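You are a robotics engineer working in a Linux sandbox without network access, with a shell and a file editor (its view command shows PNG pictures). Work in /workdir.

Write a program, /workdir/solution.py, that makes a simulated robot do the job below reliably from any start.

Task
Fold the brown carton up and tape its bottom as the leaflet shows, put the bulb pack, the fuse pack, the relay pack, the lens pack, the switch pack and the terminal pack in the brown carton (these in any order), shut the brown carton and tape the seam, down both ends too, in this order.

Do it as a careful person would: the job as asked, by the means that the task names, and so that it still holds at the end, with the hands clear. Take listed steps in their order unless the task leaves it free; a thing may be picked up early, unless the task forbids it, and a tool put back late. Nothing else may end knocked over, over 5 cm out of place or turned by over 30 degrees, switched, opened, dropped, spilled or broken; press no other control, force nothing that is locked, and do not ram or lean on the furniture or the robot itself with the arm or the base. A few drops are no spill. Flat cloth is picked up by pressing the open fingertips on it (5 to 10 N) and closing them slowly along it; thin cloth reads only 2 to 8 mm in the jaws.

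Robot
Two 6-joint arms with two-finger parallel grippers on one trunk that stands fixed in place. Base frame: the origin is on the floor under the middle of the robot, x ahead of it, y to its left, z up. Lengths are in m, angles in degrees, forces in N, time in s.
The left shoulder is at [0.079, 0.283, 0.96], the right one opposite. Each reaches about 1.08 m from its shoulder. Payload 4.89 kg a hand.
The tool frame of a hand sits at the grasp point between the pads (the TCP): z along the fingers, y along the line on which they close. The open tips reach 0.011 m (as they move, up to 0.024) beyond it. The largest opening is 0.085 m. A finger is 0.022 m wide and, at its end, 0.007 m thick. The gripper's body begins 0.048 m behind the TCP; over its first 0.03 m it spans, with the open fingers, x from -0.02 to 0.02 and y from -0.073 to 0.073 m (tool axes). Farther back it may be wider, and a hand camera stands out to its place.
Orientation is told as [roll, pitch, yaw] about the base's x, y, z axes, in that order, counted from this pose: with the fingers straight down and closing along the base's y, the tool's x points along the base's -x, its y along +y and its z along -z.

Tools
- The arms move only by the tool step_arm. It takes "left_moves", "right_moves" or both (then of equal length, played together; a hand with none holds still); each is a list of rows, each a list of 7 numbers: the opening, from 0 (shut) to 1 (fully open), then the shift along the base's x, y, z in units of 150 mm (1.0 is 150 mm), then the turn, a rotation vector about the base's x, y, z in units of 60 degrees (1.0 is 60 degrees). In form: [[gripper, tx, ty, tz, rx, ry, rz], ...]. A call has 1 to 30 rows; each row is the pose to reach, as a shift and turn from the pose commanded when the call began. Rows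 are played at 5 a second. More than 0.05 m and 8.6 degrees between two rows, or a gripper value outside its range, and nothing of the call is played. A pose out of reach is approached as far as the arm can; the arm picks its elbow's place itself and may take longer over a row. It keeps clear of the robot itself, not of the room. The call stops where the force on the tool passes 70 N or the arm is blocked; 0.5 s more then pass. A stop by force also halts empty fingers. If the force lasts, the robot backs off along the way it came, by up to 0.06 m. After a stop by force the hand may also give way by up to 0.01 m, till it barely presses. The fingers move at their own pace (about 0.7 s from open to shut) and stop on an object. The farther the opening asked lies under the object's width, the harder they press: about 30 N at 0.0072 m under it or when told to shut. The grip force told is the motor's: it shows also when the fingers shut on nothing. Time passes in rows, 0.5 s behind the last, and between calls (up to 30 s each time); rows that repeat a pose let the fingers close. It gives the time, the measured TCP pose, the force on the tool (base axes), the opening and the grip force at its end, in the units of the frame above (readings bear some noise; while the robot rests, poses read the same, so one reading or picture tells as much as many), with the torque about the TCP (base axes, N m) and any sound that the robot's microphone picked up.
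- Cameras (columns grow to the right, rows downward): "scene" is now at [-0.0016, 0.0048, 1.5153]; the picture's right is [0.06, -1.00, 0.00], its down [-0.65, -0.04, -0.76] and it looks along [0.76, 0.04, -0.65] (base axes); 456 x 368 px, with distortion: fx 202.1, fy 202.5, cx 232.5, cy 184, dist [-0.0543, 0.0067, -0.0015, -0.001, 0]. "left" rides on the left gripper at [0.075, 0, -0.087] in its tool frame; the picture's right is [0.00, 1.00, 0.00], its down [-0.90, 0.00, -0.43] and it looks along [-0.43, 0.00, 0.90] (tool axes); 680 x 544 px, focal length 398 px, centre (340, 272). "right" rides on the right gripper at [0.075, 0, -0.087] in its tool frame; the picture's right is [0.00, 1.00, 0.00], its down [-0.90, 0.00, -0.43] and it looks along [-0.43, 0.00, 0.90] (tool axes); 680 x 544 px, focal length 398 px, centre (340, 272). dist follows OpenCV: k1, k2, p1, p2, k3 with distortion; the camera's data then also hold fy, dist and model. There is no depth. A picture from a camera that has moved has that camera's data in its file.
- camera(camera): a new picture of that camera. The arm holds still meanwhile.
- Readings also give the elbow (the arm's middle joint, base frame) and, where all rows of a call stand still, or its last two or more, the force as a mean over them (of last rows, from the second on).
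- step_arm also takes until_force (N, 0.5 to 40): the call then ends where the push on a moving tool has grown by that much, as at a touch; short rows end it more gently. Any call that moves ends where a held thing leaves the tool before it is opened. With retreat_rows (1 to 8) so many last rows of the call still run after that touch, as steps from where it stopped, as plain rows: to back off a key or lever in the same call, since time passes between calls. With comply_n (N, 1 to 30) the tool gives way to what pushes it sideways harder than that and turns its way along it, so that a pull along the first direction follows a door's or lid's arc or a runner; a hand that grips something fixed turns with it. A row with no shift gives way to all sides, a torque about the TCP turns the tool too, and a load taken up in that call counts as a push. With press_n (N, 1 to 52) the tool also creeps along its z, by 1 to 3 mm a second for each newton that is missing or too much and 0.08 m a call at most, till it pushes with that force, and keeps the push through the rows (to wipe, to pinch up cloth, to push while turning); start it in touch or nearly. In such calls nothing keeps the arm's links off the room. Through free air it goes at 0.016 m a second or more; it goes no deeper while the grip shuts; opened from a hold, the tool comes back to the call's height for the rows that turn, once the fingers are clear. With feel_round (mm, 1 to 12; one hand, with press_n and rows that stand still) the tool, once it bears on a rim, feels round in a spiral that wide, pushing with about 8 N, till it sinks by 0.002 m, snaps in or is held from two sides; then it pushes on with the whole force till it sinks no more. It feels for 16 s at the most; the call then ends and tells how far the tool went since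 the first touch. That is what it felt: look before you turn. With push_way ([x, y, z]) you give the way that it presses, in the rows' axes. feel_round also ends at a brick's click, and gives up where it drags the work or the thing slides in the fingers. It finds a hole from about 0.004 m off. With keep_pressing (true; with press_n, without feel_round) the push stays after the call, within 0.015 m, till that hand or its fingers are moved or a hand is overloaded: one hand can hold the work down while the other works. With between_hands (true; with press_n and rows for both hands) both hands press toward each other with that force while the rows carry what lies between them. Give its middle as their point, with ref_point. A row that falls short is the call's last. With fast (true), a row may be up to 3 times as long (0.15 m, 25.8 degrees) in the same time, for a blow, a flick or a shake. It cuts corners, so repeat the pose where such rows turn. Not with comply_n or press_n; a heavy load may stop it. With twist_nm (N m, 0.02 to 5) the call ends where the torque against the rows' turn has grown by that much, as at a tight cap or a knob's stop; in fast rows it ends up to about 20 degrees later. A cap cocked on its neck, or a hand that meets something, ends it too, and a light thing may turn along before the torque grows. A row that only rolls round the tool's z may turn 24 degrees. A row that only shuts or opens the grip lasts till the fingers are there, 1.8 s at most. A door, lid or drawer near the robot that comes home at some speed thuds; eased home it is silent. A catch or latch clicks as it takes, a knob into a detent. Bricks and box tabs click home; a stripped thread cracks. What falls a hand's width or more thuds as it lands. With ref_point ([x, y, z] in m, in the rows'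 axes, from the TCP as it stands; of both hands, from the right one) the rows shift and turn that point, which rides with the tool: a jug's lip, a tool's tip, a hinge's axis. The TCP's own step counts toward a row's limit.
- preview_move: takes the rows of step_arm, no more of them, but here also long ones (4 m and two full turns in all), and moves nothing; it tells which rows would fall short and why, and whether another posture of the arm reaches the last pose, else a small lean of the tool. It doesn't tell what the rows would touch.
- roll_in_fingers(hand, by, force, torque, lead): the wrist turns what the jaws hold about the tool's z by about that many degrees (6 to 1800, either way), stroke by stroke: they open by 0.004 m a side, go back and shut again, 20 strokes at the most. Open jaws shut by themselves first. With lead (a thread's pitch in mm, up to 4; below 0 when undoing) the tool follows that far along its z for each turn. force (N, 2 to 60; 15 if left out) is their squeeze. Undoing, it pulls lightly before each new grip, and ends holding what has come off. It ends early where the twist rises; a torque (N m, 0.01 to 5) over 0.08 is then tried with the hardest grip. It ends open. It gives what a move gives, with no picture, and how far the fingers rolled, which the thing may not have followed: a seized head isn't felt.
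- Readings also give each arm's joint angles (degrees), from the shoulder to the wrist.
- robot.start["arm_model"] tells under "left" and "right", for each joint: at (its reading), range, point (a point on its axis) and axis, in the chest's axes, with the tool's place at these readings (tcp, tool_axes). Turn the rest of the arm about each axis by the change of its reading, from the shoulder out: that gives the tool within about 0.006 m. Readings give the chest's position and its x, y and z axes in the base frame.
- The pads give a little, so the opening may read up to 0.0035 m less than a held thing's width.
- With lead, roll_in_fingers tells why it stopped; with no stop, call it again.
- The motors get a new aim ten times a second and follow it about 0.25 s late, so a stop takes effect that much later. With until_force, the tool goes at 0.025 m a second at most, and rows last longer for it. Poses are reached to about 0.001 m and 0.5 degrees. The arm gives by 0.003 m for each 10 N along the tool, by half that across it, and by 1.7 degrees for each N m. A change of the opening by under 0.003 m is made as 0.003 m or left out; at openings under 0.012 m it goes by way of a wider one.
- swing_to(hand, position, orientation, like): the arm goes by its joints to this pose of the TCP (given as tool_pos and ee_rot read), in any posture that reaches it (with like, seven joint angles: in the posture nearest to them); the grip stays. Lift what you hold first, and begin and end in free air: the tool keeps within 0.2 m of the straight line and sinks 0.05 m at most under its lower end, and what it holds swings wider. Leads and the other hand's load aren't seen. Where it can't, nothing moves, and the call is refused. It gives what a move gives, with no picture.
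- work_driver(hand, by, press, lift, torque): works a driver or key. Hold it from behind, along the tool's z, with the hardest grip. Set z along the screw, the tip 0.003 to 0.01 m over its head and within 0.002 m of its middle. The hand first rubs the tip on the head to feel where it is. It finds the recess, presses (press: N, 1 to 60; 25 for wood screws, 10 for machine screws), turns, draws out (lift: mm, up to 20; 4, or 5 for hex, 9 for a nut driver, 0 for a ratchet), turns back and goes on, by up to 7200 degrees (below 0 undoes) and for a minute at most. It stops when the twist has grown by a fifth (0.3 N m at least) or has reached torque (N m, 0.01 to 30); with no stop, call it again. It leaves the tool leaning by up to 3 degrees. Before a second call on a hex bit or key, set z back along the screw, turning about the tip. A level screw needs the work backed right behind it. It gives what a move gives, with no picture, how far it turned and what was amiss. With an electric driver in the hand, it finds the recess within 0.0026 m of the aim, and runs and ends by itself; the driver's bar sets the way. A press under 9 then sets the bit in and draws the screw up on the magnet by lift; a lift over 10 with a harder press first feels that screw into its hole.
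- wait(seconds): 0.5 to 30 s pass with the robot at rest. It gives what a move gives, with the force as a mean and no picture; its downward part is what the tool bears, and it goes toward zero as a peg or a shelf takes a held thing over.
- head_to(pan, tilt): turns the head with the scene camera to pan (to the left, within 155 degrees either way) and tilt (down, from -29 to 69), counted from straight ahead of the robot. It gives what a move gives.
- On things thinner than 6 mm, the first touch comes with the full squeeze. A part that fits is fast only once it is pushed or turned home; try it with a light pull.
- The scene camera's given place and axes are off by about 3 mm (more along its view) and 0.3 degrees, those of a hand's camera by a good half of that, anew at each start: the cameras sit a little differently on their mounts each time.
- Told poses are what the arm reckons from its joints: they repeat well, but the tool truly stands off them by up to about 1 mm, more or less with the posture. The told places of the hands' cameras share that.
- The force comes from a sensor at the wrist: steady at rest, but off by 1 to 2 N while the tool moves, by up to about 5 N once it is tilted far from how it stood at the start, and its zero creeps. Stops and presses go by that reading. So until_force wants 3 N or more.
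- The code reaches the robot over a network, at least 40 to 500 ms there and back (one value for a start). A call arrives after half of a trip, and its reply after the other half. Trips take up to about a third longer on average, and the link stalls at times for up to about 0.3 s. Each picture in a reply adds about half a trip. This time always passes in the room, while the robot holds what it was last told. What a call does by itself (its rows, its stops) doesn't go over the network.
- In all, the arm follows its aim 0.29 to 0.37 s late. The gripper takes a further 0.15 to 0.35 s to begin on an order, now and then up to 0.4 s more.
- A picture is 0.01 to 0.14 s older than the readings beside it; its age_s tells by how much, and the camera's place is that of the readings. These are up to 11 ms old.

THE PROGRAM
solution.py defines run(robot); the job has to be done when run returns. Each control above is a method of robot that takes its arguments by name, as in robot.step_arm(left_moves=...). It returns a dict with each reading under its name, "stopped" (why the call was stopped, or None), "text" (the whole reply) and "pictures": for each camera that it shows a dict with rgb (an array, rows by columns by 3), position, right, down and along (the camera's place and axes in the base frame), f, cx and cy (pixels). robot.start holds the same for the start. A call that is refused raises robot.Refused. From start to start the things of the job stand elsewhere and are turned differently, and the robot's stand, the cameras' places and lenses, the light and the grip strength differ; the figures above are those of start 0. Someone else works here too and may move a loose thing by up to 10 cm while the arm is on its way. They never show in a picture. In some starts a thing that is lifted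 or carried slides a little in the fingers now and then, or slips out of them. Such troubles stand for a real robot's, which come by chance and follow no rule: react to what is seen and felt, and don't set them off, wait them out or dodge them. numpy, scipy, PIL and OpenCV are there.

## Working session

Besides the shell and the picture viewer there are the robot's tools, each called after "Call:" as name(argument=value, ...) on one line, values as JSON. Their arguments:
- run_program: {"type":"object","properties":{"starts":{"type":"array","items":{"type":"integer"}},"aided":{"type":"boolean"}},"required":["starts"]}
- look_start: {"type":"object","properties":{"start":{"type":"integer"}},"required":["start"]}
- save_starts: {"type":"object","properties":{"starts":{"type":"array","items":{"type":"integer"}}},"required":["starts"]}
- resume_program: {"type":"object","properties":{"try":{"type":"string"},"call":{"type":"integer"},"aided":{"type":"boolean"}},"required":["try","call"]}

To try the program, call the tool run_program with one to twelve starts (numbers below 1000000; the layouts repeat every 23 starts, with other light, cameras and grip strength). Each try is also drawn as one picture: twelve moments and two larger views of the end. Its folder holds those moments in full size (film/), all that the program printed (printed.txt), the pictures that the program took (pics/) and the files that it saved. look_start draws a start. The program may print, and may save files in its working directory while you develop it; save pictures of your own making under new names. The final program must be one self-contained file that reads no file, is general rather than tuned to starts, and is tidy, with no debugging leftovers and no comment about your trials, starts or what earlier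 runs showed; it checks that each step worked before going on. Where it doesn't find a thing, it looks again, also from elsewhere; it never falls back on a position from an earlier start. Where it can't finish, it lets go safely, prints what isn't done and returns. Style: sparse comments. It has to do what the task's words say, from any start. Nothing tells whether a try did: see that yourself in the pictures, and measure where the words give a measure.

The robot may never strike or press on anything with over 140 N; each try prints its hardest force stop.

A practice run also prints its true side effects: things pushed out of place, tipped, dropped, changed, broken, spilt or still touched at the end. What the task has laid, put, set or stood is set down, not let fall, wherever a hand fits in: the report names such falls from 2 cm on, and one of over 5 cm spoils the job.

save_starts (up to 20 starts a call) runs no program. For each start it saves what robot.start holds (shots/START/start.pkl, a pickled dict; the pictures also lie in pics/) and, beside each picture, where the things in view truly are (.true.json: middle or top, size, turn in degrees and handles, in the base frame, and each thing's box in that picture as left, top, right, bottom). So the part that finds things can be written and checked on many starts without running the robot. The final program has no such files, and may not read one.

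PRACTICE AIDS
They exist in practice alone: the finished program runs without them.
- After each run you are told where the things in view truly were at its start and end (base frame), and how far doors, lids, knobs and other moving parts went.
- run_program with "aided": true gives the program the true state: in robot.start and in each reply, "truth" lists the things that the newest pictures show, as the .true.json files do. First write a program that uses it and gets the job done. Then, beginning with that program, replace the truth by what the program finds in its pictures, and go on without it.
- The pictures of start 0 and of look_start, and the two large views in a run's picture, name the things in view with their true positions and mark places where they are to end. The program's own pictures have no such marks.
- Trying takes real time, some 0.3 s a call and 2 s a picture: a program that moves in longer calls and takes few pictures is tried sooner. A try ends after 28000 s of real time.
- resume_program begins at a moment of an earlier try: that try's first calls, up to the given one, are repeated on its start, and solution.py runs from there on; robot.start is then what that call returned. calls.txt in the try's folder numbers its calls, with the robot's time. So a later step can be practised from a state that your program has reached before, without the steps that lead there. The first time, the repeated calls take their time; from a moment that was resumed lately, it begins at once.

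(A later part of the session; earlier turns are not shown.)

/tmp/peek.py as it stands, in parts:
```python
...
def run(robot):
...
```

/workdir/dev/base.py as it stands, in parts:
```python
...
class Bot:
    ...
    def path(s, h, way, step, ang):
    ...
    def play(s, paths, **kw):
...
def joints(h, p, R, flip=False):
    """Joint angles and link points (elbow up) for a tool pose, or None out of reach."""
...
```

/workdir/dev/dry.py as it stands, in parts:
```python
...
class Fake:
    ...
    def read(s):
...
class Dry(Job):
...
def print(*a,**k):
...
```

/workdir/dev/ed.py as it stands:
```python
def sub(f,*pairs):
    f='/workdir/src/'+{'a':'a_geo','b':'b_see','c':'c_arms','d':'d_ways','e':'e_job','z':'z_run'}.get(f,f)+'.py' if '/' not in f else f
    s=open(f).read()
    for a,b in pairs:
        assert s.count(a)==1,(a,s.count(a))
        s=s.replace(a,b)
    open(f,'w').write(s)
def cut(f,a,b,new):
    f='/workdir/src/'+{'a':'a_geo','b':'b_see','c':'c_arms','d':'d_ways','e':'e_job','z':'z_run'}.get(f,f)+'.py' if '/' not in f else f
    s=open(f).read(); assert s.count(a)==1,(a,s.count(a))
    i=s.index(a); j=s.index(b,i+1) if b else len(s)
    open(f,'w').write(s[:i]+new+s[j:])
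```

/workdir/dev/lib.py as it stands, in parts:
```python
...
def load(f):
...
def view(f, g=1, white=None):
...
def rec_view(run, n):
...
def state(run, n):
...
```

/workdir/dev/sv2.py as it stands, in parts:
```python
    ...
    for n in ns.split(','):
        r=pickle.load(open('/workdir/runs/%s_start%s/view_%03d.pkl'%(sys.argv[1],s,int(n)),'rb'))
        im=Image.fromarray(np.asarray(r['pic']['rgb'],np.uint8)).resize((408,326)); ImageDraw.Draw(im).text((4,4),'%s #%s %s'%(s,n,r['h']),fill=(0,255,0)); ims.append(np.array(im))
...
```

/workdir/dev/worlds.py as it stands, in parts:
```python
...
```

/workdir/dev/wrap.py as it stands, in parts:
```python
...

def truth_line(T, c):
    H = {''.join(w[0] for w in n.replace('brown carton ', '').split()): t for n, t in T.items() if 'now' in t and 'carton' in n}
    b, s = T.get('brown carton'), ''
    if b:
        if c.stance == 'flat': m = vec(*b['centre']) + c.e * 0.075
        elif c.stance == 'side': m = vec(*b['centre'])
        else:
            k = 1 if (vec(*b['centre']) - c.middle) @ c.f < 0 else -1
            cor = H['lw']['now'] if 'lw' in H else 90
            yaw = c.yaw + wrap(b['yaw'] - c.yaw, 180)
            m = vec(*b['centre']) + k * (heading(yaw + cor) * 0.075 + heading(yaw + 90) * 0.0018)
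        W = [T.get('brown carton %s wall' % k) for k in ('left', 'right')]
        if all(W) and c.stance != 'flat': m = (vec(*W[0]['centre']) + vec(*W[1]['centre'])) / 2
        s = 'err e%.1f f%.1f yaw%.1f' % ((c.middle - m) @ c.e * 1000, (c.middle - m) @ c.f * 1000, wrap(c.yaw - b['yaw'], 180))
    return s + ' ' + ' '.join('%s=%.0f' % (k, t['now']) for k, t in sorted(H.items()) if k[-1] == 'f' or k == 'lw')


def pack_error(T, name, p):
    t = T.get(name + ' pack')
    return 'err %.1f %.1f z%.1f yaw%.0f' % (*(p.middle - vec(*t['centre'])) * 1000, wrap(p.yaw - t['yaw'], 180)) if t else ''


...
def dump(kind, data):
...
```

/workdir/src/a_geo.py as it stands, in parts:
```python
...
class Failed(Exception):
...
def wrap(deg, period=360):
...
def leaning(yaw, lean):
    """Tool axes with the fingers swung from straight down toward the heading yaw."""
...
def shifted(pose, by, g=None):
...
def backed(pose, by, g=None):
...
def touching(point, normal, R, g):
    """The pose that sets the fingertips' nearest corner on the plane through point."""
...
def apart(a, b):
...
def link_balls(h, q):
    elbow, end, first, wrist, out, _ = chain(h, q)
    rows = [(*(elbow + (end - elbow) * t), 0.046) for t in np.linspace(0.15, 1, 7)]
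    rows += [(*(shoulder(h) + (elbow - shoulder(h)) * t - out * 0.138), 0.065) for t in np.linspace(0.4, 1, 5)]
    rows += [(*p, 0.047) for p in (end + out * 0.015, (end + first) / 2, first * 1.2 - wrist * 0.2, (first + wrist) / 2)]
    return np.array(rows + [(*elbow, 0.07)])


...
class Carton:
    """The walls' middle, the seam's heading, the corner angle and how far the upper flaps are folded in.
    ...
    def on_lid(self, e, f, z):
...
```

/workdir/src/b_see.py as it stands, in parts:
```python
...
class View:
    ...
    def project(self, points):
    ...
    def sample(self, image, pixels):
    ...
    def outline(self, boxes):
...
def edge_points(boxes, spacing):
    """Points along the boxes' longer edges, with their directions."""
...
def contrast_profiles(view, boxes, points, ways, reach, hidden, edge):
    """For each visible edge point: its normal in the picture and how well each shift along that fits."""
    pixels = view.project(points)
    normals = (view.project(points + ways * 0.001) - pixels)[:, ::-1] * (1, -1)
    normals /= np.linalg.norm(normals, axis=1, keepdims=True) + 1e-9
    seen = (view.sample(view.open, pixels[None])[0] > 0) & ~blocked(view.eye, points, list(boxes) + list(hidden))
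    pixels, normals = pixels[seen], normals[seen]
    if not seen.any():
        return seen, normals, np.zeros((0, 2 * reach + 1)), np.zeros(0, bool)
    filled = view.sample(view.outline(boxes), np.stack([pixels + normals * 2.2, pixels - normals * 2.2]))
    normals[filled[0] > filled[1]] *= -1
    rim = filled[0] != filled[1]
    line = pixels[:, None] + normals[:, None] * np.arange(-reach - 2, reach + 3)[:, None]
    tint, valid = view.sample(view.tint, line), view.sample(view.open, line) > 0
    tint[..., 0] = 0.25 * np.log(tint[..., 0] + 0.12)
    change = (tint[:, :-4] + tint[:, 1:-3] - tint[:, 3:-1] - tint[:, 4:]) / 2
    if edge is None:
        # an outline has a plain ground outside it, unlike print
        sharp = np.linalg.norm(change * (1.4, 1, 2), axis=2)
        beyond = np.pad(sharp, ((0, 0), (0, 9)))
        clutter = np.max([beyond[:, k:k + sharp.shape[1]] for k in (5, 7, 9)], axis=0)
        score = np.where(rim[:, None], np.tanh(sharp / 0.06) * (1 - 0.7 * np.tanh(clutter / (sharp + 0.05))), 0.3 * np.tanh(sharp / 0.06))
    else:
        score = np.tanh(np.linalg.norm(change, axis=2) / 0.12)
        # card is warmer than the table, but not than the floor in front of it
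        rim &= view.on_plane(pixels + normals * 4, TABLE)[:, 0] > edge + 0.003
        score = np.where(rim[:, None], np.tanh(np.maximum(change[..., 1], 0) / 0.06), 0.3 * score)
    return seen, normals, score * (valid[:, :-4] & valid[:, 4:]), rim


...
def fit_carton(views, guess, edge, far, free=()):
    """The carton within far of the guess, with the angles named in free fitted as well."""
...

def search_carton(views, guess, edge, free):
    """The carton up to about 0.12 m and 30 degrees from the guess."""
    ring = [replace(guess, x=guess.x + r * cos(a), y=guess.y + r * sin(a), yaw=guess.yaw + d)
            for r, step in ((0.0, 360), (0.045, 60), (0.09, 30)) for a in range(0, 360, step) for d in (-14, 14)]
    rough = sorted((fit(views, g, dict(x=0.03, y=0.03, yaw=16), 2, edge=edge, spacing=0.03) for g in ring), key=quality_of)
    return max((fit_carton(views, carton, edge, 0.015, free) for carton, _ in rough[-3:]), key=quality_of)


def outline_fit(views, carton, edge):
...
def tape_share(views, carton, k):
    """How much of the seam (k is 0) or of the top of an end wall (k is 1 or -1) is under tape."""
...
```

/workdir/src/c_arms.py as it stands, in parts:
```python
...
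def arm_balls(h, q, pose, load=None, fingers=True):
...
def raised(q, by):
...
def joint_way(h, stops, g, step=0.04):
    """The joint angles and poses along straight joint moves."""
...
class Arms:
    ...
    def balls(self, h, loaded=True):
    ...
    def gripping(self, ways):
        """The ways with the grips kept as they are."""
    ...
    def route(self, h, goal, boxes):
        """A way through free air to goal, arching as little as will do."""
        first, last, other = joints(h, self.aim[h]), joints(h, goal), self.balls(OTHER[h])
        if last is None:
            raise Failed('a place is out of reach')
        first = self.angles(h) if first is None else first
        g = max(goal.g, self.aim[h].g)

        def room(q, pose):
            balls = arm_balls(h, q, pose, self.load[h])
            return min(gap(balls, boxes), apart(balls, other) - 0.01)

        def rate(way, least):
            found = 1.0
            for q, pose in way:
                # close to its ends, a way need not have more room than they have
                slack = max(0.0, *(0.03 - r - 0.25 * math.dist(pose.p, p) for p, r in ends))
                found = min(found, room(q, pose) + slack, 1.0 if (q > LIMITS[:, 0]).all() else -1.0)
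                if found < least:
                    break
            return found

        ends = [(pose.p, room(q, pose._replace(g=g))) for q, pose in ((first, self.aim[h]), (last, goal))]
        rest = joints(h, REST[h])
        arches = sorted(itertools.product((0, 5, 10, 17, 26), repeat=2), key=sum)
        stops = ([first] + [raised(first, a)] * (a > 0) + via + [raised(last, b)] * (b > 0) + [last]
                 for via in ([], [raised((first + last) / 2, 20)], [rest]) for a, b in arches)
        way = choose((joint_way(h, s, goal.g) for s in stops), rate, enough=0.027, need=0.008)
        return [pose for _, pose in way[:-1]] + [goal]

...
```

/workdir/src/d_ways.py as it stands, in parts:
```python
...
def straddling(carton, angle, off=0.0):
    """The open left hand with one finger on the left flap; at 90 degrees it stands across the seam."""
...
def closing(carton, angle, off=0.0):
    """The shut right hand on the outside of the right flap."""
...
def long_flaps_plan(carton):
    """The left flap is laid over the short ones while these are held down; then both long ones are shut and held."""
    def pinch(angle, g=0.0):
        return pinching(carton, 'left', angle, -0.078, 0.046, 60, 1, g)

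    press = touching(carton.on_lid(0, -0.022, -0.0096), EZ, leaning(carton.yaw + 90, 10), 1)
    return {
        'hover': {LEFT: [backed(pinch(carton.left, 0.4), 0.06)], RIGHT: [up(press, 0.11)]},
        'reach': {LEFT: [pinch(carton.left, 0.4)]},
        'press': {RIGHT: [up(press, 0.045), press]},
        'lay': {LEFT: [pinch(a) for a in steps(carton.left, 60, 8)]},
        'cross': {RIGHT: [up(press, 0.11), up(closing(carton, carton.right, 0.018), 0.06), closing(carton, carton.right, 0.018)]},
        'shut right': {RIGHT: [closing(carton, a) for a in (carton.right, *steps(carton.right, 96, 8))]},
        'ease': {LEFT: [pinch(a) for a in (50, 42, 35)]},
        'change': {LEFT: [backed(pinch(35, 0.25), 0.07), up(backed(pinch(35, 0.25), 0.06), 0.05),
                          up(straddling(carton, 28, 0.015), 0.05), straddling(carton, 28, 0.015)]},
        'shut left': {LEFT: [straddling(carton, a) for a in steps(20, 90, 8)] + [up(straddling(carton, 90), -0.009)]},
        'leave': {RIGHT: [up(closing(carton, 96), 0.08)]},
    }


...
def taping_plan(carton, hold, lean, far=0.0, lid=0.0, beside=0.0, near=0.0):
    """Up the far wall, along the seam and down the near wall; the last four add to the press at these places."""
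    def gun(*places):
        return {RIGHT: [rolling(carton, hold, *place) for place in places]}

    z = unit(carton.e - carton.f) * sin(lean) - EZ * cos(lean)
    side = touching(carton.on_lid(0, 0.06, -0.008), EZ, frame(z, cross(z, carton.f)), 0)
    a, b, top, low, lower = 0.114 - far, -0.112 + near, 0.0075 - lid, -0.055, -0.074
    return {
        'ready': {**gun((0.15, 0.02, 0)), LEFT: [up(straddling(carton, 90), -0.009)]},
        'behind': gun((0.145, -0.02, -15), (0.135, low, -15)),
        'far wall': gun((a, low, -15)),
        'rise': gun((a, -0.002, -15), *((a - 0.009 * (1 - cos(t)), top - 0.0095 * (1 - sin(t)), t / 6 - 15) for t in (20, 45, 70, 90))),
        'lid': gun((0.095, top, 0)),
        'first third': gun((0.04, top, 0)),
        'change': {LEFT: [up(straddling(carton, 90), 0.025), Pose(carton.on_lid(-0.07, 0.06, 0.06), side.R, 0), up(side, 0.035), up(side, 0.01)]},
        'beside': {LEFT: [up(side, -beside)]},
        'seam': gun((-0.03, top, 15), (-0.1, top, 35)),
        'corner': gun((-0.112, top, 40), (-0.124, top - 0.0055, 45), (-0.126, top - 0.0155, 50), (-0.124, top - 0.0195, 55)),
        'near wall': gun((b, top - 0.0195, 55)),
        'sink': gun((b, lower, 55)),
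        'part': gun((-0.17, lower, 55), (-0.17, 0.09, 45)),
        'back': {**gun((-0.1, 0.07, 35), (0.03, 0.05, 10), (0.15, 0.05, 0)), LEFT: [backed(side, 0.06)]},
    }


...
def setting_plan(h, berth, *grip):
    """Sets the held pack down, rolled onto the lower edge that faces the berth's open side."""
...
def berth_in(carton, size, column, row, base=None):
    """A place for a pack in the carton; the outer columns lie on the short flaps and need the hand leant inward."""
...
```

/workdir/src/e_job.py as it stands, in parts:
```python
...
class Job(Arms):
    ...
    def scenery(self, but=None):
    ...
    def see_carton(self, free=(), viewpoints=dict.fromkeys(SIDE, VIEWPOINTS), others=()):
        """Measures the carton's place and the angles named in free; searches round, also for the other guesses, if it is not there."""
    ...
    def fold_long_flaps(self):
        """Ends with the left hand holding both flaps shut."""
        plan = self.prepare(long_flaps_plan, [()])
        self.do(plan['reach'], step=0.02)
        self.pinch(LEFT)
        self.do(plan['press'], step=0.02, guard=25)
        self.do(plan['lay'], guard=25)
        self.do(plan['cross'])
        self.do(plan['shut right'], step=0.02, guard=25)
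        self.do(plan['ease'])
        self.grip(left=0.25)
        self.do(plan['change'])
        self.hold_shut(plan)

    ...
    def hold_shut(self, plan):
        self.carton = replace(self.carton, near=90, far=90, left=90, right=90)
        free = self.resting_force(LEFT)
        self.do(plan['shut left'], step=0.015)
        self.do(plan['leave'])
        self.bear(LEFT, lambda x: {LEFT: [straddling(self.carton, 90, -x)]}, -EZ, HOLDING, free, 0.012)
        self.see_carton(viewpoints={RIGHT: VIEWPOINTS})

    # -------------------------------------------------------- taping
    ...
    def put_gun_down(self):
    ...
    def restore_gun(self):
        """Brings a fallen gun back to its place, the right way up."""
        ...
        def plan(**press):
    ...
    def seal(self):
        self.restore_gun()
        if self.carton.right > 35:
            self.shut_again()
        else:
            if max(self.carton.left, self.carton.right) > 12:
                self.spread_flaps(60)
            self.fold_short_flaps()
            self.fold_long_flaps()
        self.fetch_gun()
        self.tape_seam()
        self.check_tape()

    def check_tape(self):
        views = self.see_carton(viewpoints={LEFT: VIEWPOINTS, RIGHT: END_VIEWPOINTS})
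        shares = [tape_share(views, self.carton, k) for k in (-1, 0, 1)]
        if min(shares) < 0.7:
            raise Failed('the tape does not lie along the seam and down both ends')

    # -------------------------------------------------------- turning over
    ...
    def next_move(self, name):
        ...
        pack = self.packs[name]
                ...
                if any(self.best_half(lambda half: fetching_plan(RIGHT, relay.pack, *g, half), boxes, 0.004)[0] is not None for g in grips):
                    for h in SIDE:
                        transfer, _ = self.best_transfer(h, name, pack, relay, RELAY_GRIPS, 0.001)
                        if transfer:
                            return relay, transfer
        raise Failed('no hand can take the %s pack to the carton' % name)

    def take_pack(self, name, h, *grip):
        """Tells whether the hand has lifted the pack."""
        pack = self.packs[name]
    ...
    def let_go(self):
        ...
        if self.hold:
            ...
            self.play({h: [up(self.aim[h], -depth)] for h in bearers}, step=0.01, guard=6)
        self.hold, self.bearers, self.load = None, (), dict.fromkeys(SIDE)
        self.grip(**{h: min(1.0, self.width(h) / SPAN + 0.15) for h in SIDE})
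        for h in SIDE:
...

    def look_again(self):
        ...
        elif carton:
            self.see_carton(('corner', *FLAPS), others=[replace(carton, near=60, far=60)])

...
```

View /tmp/m.png

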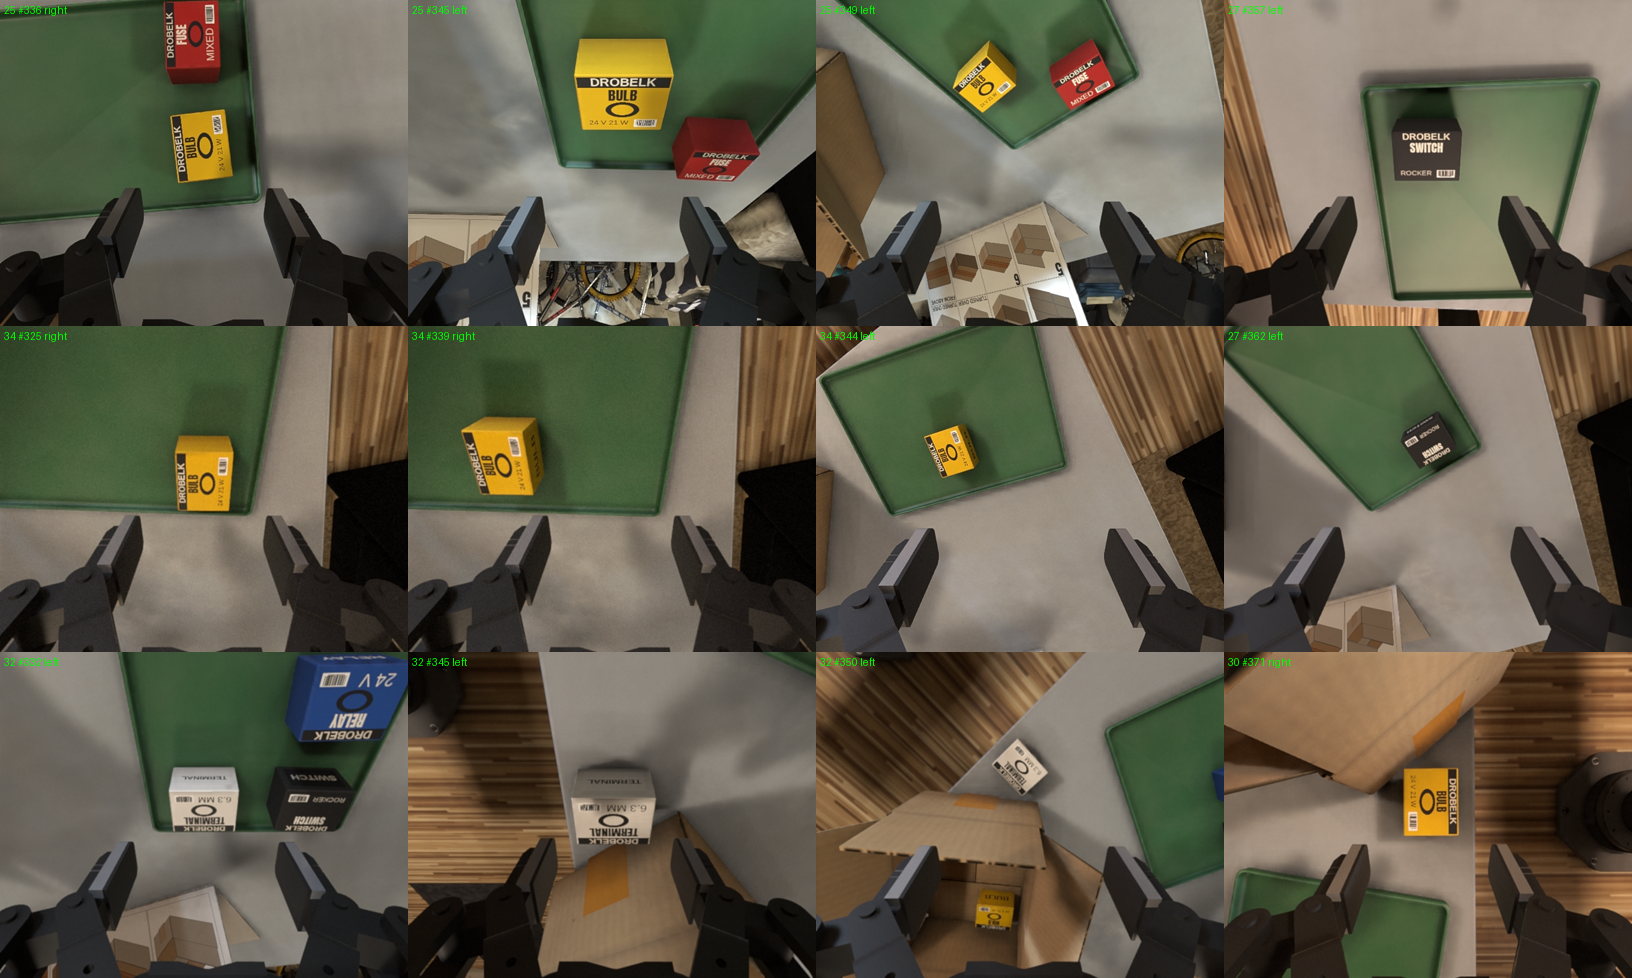

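```bash
cd /workdir && cat > /tmp/t4.py <<'EOF'
import sys; sys.argv=sys.argv[:1]
exec(open('/workdir/dev/dry.py').read().split("if __name__=='__main__'")[0])
S=state('054_start30',378)
f=Fake(); f.p=dict(S['aim']); f.start=f.read()
j=Dry(f); vars(j).update(S)
print(j.carton,j.aim[RIGHT].p,j.packed.keys(),j.packs.keys())
berth=berth_in(j.carton,PACK,0,-1); print(berth.pack)
goal=j.gripping(setting_plan(RIGHT,berth,1,-26,0)['hover'])[RIGHT][0]
boxes=j.scenery()+j.carton.boxes()
a,b=joints(RIGHT,j.aim[RIGHT]),joints(RIGHT,goal); print(a.round(),b.round())
other=j.balls(LEFT)
for st in ([a,b],[a,raised(a,5),raised(b,5),b],[a,raised(a,17),raised(b,10),b]):
    print([ (round(gap(B,boxes)*1000),round(apart(B,other)*1000)) for q,p in [(a,j.aim[RIGHT])]+joint_way(RIGHT,st,goal.g) for B in [arm_balls(RIGHT,q,p,j.load[RIGHT])]])
EOF
python3 /tmp/t4.py
```

```text
Carton(x=0.7843081494708697, y=-0.138546140243886, yaw=-50.074002931530046, stance='upright', corner=90, near=0, far=0, right=-36.0, left=-34.080500375521396) [0.7201 0.009  0.8057] dict_keys(['terminal', 'switch', 'lens', 'relay', 'fuse']) dict_keys([])
Pack(x=np.float64(0.7590013066437098), y=np.float64(-0.15972546285159533), yaw=39.925997068469954, floor=0.7236, size=(0.052, 0.042, 0.036))
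[ 30.  60.  48.  94. 112. -57.] [ 14.  58.  29.  63. 101. -24.]
[(3, 173), (-8, 185), (-19, 192), (-30, 199), (-35, 206), (-24, 215), (-14, 225), (-8, 236), (2, 246), (15, 257), (26, 268), (35, 280), (45, 292), (56, 304), (65, 317), (65, 330)]
[(3, 173), (4, 164), (4, 157), (5, 147), (-6, 159), (-17, 170), (-27, 181), (-37, 191), (-25, 201), (-11, 212), (3, 223), (17, 234), (30, 247), (44, 259), (57, 273), (70, 286), (83, 300), (94, 314), (100, 329), (85, 328), (74, 328), (65, 330)]
[(3, 173), (4, 162), (5, 152), (6, 140), (7, 131), (18, 125), (38, 118), (60, 114), (84, 114), (84, 129), (84, 145), (86, 160), (89, 176), (93, 192), (97, 208), (102, 222), (107, 237), (113, 251), (119, 266), (126, 281), (133, 295), (140, 310), (147, 325), (150, 339), (129, 334), (109, 330), (91, 328), (76, 328), (65, 330)]
```

```bash
cd /workdir && python3 - <<'EOF'
exec(open('/workdir/dev/ed.py').read())
sub('c',("rate, enough=0.027, need=0.008)","rate, 0.027, np.clip(min(r for _, r in ends), 0.001, 0.008))"))
sub('a',("- out * 0.138), 0.065)","- out * 0.138), 0.1)"))
sub('d',("""    press = touching(carton.on_lid(0, -0.022, -0.0096), EZ, leaning(carton.yaw + 90, 10), 1)
""","""    press = touching(carton.on_lid(0, -0.022, -0.0096), EZ, leaning(carton.yaw + 90, 10), 1)
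    outside = shifted(closing(carton, carton.right, 0.018), -carton.f * 0.018)
"""),
("[up(press, 0.11), up(closing(carton, carton.right, 0.018), 0.06), closing(carton, carton.right, 0.018)]","[up(press, 0.11), up(outside, 0.07), outside]"),
("up(straddling(carton, 28, 0.015), 0.05), straddling(carton, 28, 0.015)]","up(straddling(carton, 12, 0.015), 0.05), straddling(carton, 12, 0.015)]"),
("'part': gun((-0.17, lower, 55), (-0.17, 0.09, 45)),","'part': gun((-0.17, lower, 46), (-0.17, 0.09, 36)),"),
("gun((-0.1, 0.07, 35), (0.03, 0.05, 10)","gun((-0.1, 0.07, 30), (0.03, 0.05, 10)"))
sub('b',("def search_carton(","""def fit_long_flaps(views, carton, edge):
    \"\"\"The carton with its long flaps sought over all of their swing.\"\"\"
    for name in ('left', 'right'):
        guesses = (replace(carton, **{name: angle}) for angle in (getattr(carton, name), -35, -5, 25, 55))
        carton, _ = max((fit(views, guess, {name: 16}, 3, edge=edge) for guess in guesses), key=quality_of)
    return carton


def search_carton("""))
EOF
python3 /tmp/t3.py | awk '{print $1,$3,$7,$8,$9,$10,$11,$12}' | head -12
cat > /tmp/t5.py <<'EOF'
import sys; sys.path.insert(0,'/workdir/dev')
from lib import *
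import random
random.seed(1)
fs=[f for f in glob.glob('/workdir/runs/054_*/fit_*.pkl')]
for f in sorted(fs):
    r=pickle.load(open(f,'rb')); run=f.split('/')[-2]
    c=Carton(**r['out'])
    if c.stance in('flat','side') or not (len(r['free'])==5 or random.random()<0.12): continue
    V=[rec_view(run,n) for n in r['views']]
    c,q=fit_carton(V,c,r['edge'],0.01)
    if q<0.5: continue
    d=fit_long_flaps(V,c,r['edge'])
    print(run[-2:],r['views'],c.stance[:3],'l %.0f>%.0f r %.0f>%.0f q %.2f>%.2f'%(c.left,d.left,c.right,d.right,q,outline_fit(V,d,r['edge'])))
EOF
python3 /tmp/t5.py
```

```text
054_start23 inv 50 0.016 (21, 12, 'upper4', 'body0')
054_start25 inv 50 0.057 (90, 10, 'upper4', 'body7')
054_start25 upr 50 0.033 (91, 9, 'upper4', 'body7')
054_start27 inv 50 0.062 (58, 17, 'upper4', 'body7')
054_start27 upr 50 0.067 (62, 18, 'upper4', 'body7')
054_start29 inv 50 0.05 (89, 10, 'upper4', 'body7')
054_start29 upr 50 0.031 (102, 11, 'first', 'fing8')
054_start30 inv 50 0.033 (38, 12, 'upper4', 'body0')
054_start30 upr 50 0.025 (25, 15, 'upper4', 'body0')
054_start32 inv 50 0.051 (51, 15, 'upper4', 'body1')
054_start32 upr 50 0.028 (28, 14, 'upper4', 'body0')
054_start34 inv 50 0.068 (71, 21, 'upper4', 'body7')
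25 [109] inv l 90>91 r 90>90 q 0.93>0.93
25 [175, 176] inv l 90>90 r 90>93 q 0.89>0.89
25 [409, 410] upr l -34>-34 r -36>-36 q 0.76>0.76
27 [60, 61] inv l 0>-1 r 0>0 q 0.77>0.77
27 [74, 75] inv l 0>-0 r 0>-0 q 0.72>0.73
27 [401, 402] upr l -35>-35 r -38>24 q 0.75>0.76
29 [173, 174] inv l 90>82 r 90>90 q 0.90>0.90
30 [387, 388] upr l -33>-33 r -36>-36 q 0.65>0.66
32 [48, 49] inv l 0>-4 r 0>1 q 0.81>0.84
34 [81] inv l 90>104 r 90>85 q 0.86>0.87
34 [151, 152] inv l 90>88 r 90>90 q 0.84>0.84
36 [452, 453] upr l 90>90 r 90>85 q 0.92>0.92
37 [250, 251] upr l -34>-34 r -34>61 q 0.57>0.67
39 [445, 446] upr l -35>20 r -27>-27 q 0.64>0.84
39 [475, 476] upr l -26>15 r -27>-27 q 0.57>0.76
39 [504, 505] upr l -21>14 r -26>-26 q 0.59>0.82
40 [74, 75] inv l 0>-0 r 0>-0 q 0.82>0.82
40 [99] inv l 90>91 r 90>87 q 0.89>0.89
40 [167, 168] inv l 90>90 r 90>91 q 0.88>0.88
40 [250, 251] upr l -37>-37 r -37>25 q 0.69>0.72
40 [463, 464] upr l -37>-37 r -37>-37 q 0.79>0.79
42 [222, 223] upr l 0>2 r 0>20 q 0.74>0.73
42 [330, 331] upr l -33>-33 r -36>-35 q 0.62>0.62
42 [422] upr l 90>90 r 90>89 q 0.89>0.89
```

```bash
cd /workdir && python3 - <<'EOF'
exec(open('/workdir/dev/ed.py').read())
cut('b','def fit_long_flaps(','def search_carton(','')
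sub('e',("""        self.do(plan['lay'], guard=25)
        self.do(plan['cross'])
        self.do(plan['shut right'], step=0.02, guard=25)
""","""        self.do(plan['lay'], guard=25)
        self.carton = replace(self.carton, near=78, far=78, left=15)
        self.do(plan['cross'])
        self.do(plan['shut right'], step=0.02, guard=25)
        self.carton = replace(self.carton, right=52)
"""),
("""        self.restore_gun()
        if self.carton.right > 35:
""","""        self.restore_gun()
        if self.carton.right > 80 and self.taped():
            return
        if self.carton.right > 35:
"""),
("""        self.check_tape()

    def check_tape(self):
""","""        if not self.taped():
            raise Failed('the tape does not lie along the seam and down both ends')

    def taped(self):
"""),
("""        shares = [tape_share(views, self.carton, k) for k in (-1, 0, 1)]
        if min(shares) < 0.7:
            raise Failed('the tape does not lie along the seam and down both ends')
""","""        return all(tape_share(views, self.carton, k) > 0.7 for k in (-1, 0, 1))
"""),
("""step=0.015)
            self.put_gun_down()
        bearers = self.bearers or [h for h in SIDE if self.load[h] is not None and not self.hold]
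""","""step=0.015)
            self.lift_hand(LEFT)
            self.put_gun_down()
        bearers = self.bearers or [h for h in SIDE if self.load[h] is not None]
"""),
("""        self.hold, self.bearers, self.load = None, (), dict.fromkeys(SIDE)
""","""        self.bearers, self.load = (), dict.fromkeys(SIDE)
"""),
("""        for h in SIDE:
            if self.aim[h].p[2] < TABLE + 0.26:
                pose = backed(self.aim[h], 0.04)
                self.play({h: [pose, up(pose, max(0.0, TABLE + 0.26 - pose.p[2]))]}, step=0.02, guard=25)
""","""        for h in SIDE:
            self.lift_hand(h)

    def lift_hand(self, h):
        if self.aim[h].p[2] < TABLE + 0.26:
            pose = backed(self.aim[h], 0.06)
            self.play({h: [pose, up(pose, max(0.0, TABLE + 0.26 - pose.p[2]))]}, step=0.02, guard=25)
"""),
("""            self.see_carton(('corner', *FLAPS), others=[replace(carton, near=60, far=60)])""",
"""            self.see_carton(('corner', *FLAPS), others=[replace(carton, near=65, far=65, left=left) for left in (carton.left, 0)])"""))
EOF
grep -n "def tip_carton" -A48 src/e_job.py | tail -12; grep -h "see sid" runs/054_*/log.txt | awk '{print $NF}' | sort | uniq -c | tr '\n' ' '; echo;  grep -h -A1 "see upr.*n0 f0 r0 l0" runs/054_*/log.txt | grep "see upr" | awk '{print $NF}' | sort | uniq -c | tr '\n' ' '; echo; grep -h "see upr.*n0 f0 r-" runs/054_*/log.txt | awk '{print $NF}' | sort | uniq -c | tr '\n' ' '
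```

```text
542-        self.carton = goal
543-        self.see_carton(others=[carton])
544-
545-    def turn_over(self):
546-        while self.carton.stance != 'upright':
547-            self.tip_carton()
548-
549-    def shift_carton(self, goal):
550-        self.park(LEFT)
551-        plan = self.prepare(lambda carton, *o: shifting_plan(carton, goal, *o), SHIFTINGS)
552-        self.do(plan['reach'], step=0.015, guard=12)
553-        self.pinch(RIGHT)
      2 q0.42       1 q0.47       1 q0.50       3 q0.52       2 q0.53       4 q0.54       1 q0.55       1 q0.60       1 q0.62       1 q0.63       1 q0.68       1 q0.74       1 q0.79       2 q0.81       2 q0.83       2 q0.84       1 q0.87       1 q0.89 
      1 q0.63       2 q0.64       2 q0.65       4 q0.66       1 q0.67       1 q0.68       4 q0.69       3 q0.70       1 q0.71       5 q0.72       2 q0.74       1 q0.75       1 q0.77 
      1 q0.32       1 q0.36       3 q0.51       2 q0.57       2 q0.59       2 q0.62       1 q0.63       1 q0.65       1 q0.66       2 q0.67       2 q0.68       2 q0.69       1 q0.70       2 q0.72       4 q0.74       1 q0.75       1 q0.76       1 q0.77       1 q0.79 
```

```bash
cd /workdir && grep "see upr.*n0 f0 r-" runs/054_*/log.txt | grep "q0.5" | cut -c1-100; cat > dev/sq.py <<'EOF'
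import sys; sys.path.insert(0,'/workdir/dev')
from lib import *
ims=[]
for a in sys.argv[2:]:
    s,n=a.split(':'); run='%s_start%s'%(sys.argv[1],s)
    r=pickle.load(open('/workdir/runs/%s/fit_%03d.pkl'%(run,int(n)),'rb')); c=Carton(**r['out'])
    for k in r['views']:
        v=rec_view(run,k); B=c.boxes(); P,W=edge_points(B,0.008)
        seen,normals,score,rim=contrast_profiles(v,B,P,W,8,(),r['edge'])
        im=v.rgb.clip(0,255).astype(np.uint8).copy(); U=v.project(P[seen])
        for u,sc,m in zip(U,score[:,6:12].max(1),rim):
            cv2.circle(im,tuple(np.rint(u).astype(int)),2 if m else 0,(int(255*(1-sc)),int(255*sc),0) if m else (0,0,255),-1)
        x,y=np.clip(U.mean(0).astype(int),(200,160),(480,384)); ims.append(im[y-160:y+160,x-200:x+200])
ims+=[ims[0]*0]*(-len(ims)%4)
Image.fromarray(np.vstack([np.hstack(ims[i:i+4]) for i in range(0,len(ims),4)])).save('/tmp/m.png')
EOF
python3 dev/sq.py 054 37:251 42:331 30:388 25:232
```

```text
runs/054_start37/log.txt:   #251 see upr(0.7830 -0.1448 -49.3 c90 n0 f0 r-34 l-34) q0.57  
runs/054_start37/log.txt:   #251 see upr(0.7834 -0.1448 -49.1 c90 n0 f0 r-34 l-33) q0.59  
runs/054_start37/log.txt:   #251 see upr(0.7835 -0.1444 -49.2 c90 n0 f0 r-34 l-33) q0.59  
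runs/054_start37/log.txt:   #251 see upr(0.7830 -0.1447 -49.3 c90 n0 f0 r-34 l-34) q0.57  
runs/054_start37/log.txt:   #296 see upr(0.7590 -0.1966 -38.2 c90 n0 f0 r-34 l-33) q0.51  
runs/054_start37/log.txt:   #296 see upr(0.7587 -0.1966 -38.2 c90 n0 f0 r-34 l-33) q0.51  
runs/054_start37/log.txt:   #296 see upr(0.7591 -0.1967 -38.0 c90 n0 f0 r-34 l-33) q0.51  
```

View /tmp/m.png

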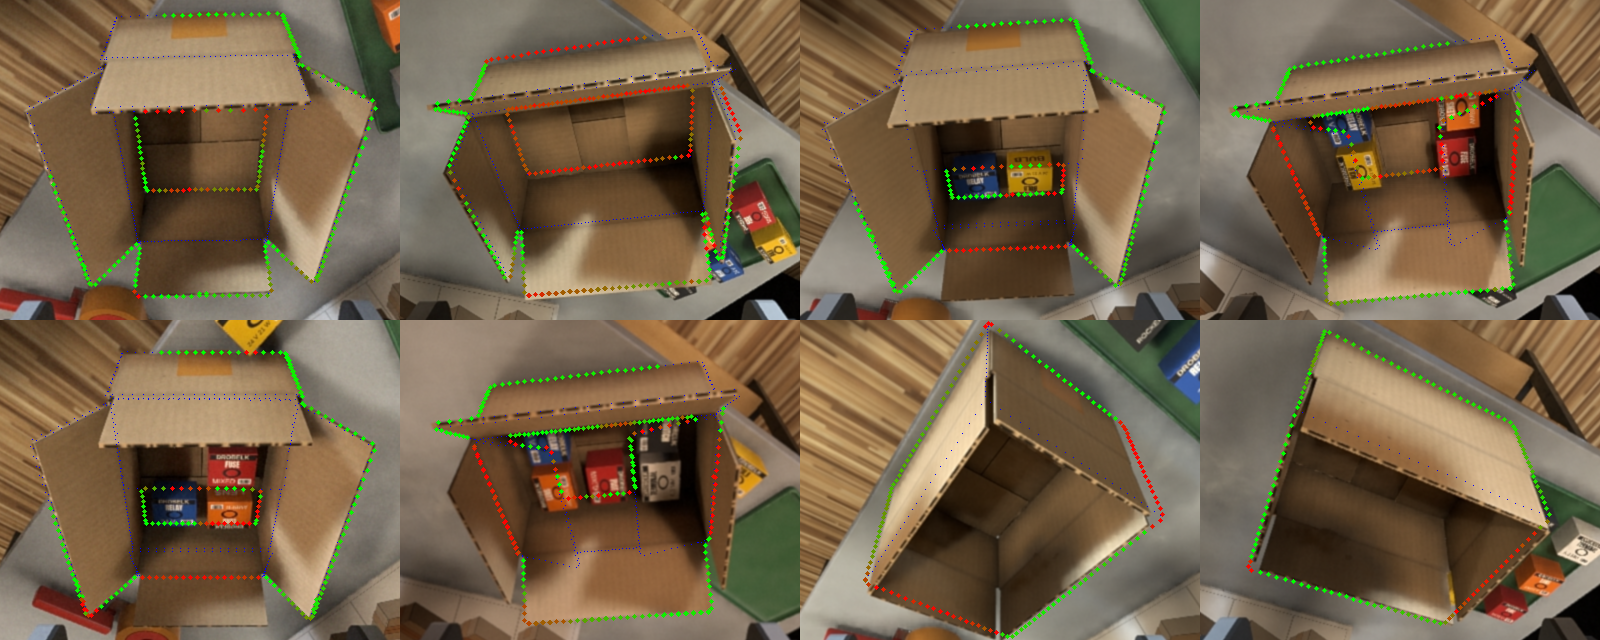

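```bash
cd /workdir && cat > /tmp/t6.py <<'EOF'
import sys; sys.path.insert(0,'/workdir/dev')
from lib import *
src=open('/workdir/dev/wrap.py').read(); exec(src[src.index('def truth_line'):src.index('def pack_error')])
out={}
for f in sorted(glob.glob('/workdir/runs/048_*/fit_*.pkl'))[int(sys.argv[2])::2]:
    r=pickle.load(open(f,'rb')); run=f.split('/')[-2]
    g=Carton(**r['guess'])
    try: V=[rec_view(run,n) for n in r['views']]
    except FileNotFoundError: continue
    c,q=fit_carton(V,g,r['edge'],r['far'],r['free'])
    m=re.search(r'err e(\S+) f(\S+) yaw(\S+)',truth_line(r['truth'],c))
    if m: out.setdefault((c.stance,r['free'],g.right>80,g.near>50,g.right<-10),[]).append((q,*map(float,m.groups())))
pickle.dump(out,open('/tmp/fit_%s%s.pkl'%tuple(sys.argv[1:3]),'wb'))
EOF
cat > /tmp/t7.py <<'EOF'
import pickle,numpy as np,sys
np.set_printoptions(precision=2,suppress=True)
D={}
for t in sys.argv[1:]:
  for i in '01':
    for k,v in pickle.load(open('/tmp/fit_%s%s.pkl'%(t,i),'rb')).items(): D.setdefault((k,t),[]).extend(v)
for (k,t),v in sorted(D.items()):
    v=np.array(v); print(str(k)[:62].ljust(62),t,len(v),'q',np.percentile(v[:,0],[0,20,50]),'mean',v[:,1:].mean(0),'sd',v[:,1:].std(0))
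EOF
python3 /tmp/t6.py old 0 & python3 /tmp/t6.py old 1; wait
python3 - <<'EOF'
exec(open('/workdir/dev/ed.py').read())
sub('b',("""    filled = view.sample(view.outline(boxes), np.stack(""","""    solid = view.outline(boxes)
    cv2.fillPoly(solid, cv2.findContours(solid, cv2.RETR_EXTERNAL, cv2.CHAIN_APPROX_SIMPLE)[0], 1)
    filled = view.sample(solid, np.stack("""))
EOF
python3 /tmp/t6.py new 0 & python3 /tmp/t6.py new 1; wait; python3 /tmp/t7.py old new
```

```text
('flat', (), False, False, False)                              new 2 q [0.83 0.84 0.87] mean [ 2.05 -0.6  -0.15] sd [0.75 0.2  0.65]
('flat', (), False, False, False)                              old 2 q [0.83 0.84 0.87] mean [ 2.05 -0.6  -0.15] sd [0.75 0.2  0.65]
('inverted', (), False, True, False)                           new 3 q [0.87 0.87 0.87] mean [-2.8 -1.9  0. ] sd [0.43 0.57 0.28]
('inverted', (), False, True, False)                           old 3 q [0.86 0.86 0.87] mean [-2.47 -1.87  0.  ] sd [0.09 0.54 0.28]
('inverted', (), True, True, False)                            new 26 q [0.79 0.82 0.87] mean [ 0.03  1.37 -0.29] sd [1.72 2.88 0.86]
('inverted', (), True, True, False)                            old 26 q [0.79 0.82 0.87] mean [ 0.03  1.37 -0.29] sd [1.72 2.88 0.86]
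('inverted', ('corner',), False, False, False)                 new 24 q [0.74 0.79 0.82] mean [-0.16 -0.2   0.75] sd [1.71 1.35 0.73]
('inverted', ('corner',), False, False, False)                 old 24 q [0.75 0.79 0.82] mean [-0.02 -0.25  0.67] sd [1.68 1.35 0.71]
('inverted', ('near', 'far'), False, True, False)              new 18 q [0.7  0.77 0.78] mean [-0.5   0.27  0.78] sd [1.07 1.58 0.64]
('inverted', ('near', 'far'), False, True, False)              old 18 q [0.71 0.77 0.78] mean [-0.44  0.28  0.81] sd [1.03 1.58 0.61]
('side', (), False, False, False)                              new 12 q [0.53 0.73 0.8 ] mean [-0.34  0.49  0.5 ] sd [ 2.36 13.67  0.44]
('side', (), False, False, False)                              old 12 q [0.53 0.73 0.8 ] mean [-0.34  0.49  0.5 ] sd [ 2.36 13.67  0.44]
('upright', (), False, False, False)                           new 21 q [0.72 0.79 0.83] mean [ 0.12 -0.62  0.5 ] sd [1.67 1.16 0.5 ]
('upright', (), False, False, False)                           old 21 q [0.62 0.68 0.71] mean [-0.03 -0.52  0.35] sd [1.78 1.07 0.67]
('upright', (), False, False, True)                            new 12 q [0.74 0.78 0.82] mean [0.01 0.07 0.57] sd [2.33 1.62 0.33]
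('upright', (), False, False, True)                            old 12 q [0.61 0.69 0.72] mean [0.07 0.21 0.52] sd [2.1  1.63 0.3 ]
('upright', (), False, True, False)                            new 6 q [0.72 0.73 0.74] mean [ 1.82 -1.07  0.3 ] sd [1.52 1.95 0.44]
('upright', (), False, True, False)                            old 6 q [0.66 0.69 0.69] mean [ 1.68 -1.05  0.3 ] sd [1.63 1.97 0.44]
('upright', (), True, True, False)                             new 30 q [0.73 0.88 0.9 ] mean [ 1.42 -0.98  0.61] sd [2.35 1.51 0.46]
('upright', (), True, True, False)                             old 30 q [0.73 0.88 0.9 ] mean [ 1.42 -0.98  0.61] sd [2.35 1.51 0.46]
('upright', ('corner', 'near', 'far', 'right', 'left'), False, new 1 q [0.84 0.84 0.84] mean [-0.5 -0.9  0.7] sd [0. 0. 0.]
('upright', ('corner', 'near', 'far', 'right', 'left'), False, old 1 q [0.71 0.71 0.71] mean [ 0.  -0.8  0.9] sd [0. 0. 0.]
('upright', ('left', 'right'), False, False, True)             new 11 q [0.75 0.77 0.82] mean [ 0.43 -0.39  0.58] sd [2.36 1.32 0.36]
('upright', ('left', 'right'), False, False, True)             old 11 q [0.62 0.63 0.69] mean [0.37 0.15 0.56] sd [2.28 1.75 0.32]
('upright', ('near', 'far'), False, True, True)                new 13 q [0.78 0.82 0.84] mean [ 0.11 -0.14  0.74] sd [2.12 1.63 0.33]
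('upright', ('near', 'far'), False, True, True)                old 13 q [0.74 0.76 0.77] mean [ 0.12 -0.12  0.72] sd [2.08 1.65 0.35]
```

```bash
cd /workdir && for s in 0 2; do python3 dev/dry.py stand_carton,square_carton,seal,turn_over,open_wide,pack_up,seal,withdraw $s,$((s+7)),$((s+11)) > /tmp/dry$s.txt 2>&1 & done; wait; cat /tmp/dry{0,2}.txt | cut -c1-260; dev/build work
```

```text
0 ok open(0.10 -0.14 -48) pack(0.10 -0.14 -48) seal(0.10 -0.14 -48) with(0.10 -0.14 -48) t927 calls 308 cpu 10
   {'flange-upper': (44, 'seal/tape_seam'), 'hand-wrist': (36, 'arrive/travel'), 'hand-hand': (27, 'seal/fold_short_flaps')}
7 ok open(0.10 -0.14 -48) pack(0.10 -0.14 -48) seal(0.10 -0.14 -48) with(0.10 -0.14 -48) t857 calls 290 cpu 7
   {'flange-upper': (44, 'seal/tape_seam'), 'hand-wrist': (43, 'arrive/travel'), 'hand-hand': (27, 'seal/fold_short_flaps')}
11 ok open(0.10 -0.21 -48) pack(0.10 -0.21 -48) seal(0.10 -0.21 -48) with(0.10 -0.21 -48) t782 calls 263 cpu 6
   {}
2 ok open(0.10 -0.28 -48) pack(0.10 -0.28 -48) seal(0.10 -0.28 -48) with(0.10 -0.28 -48) t883 calls 300 cpu 8
   {'flange-wrist': (27, 'square_carton'), 'hand-wrist': (36, 'arrive/travel'), 'hand-hand': (27, 'seal/fold_short_flaps')}
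9 ok open(0.10 -0.14 -48) pack(0.10 -0.14 -48) seal(0.10 -0.14 -48) with(0.10 -0.14 -48) t977 calls 326 cpu 12
   {'flange-upper': (44, 'seal/tape_seam'), 'hand-wrist': (43, 'arrive/travel'), 'hand-hand': (27, 'seal/fold_short_flaps')}
13 ok open(0.10 -0.14 -48) pack(0.10 -0.14 -48) seal(0.10 -0.14 -48) with(0.10 -0.14 -48) t777 calls 265 cpu 5
   {'hand-upper': (44, 'seal/tape_seam')}
2319 lines
```

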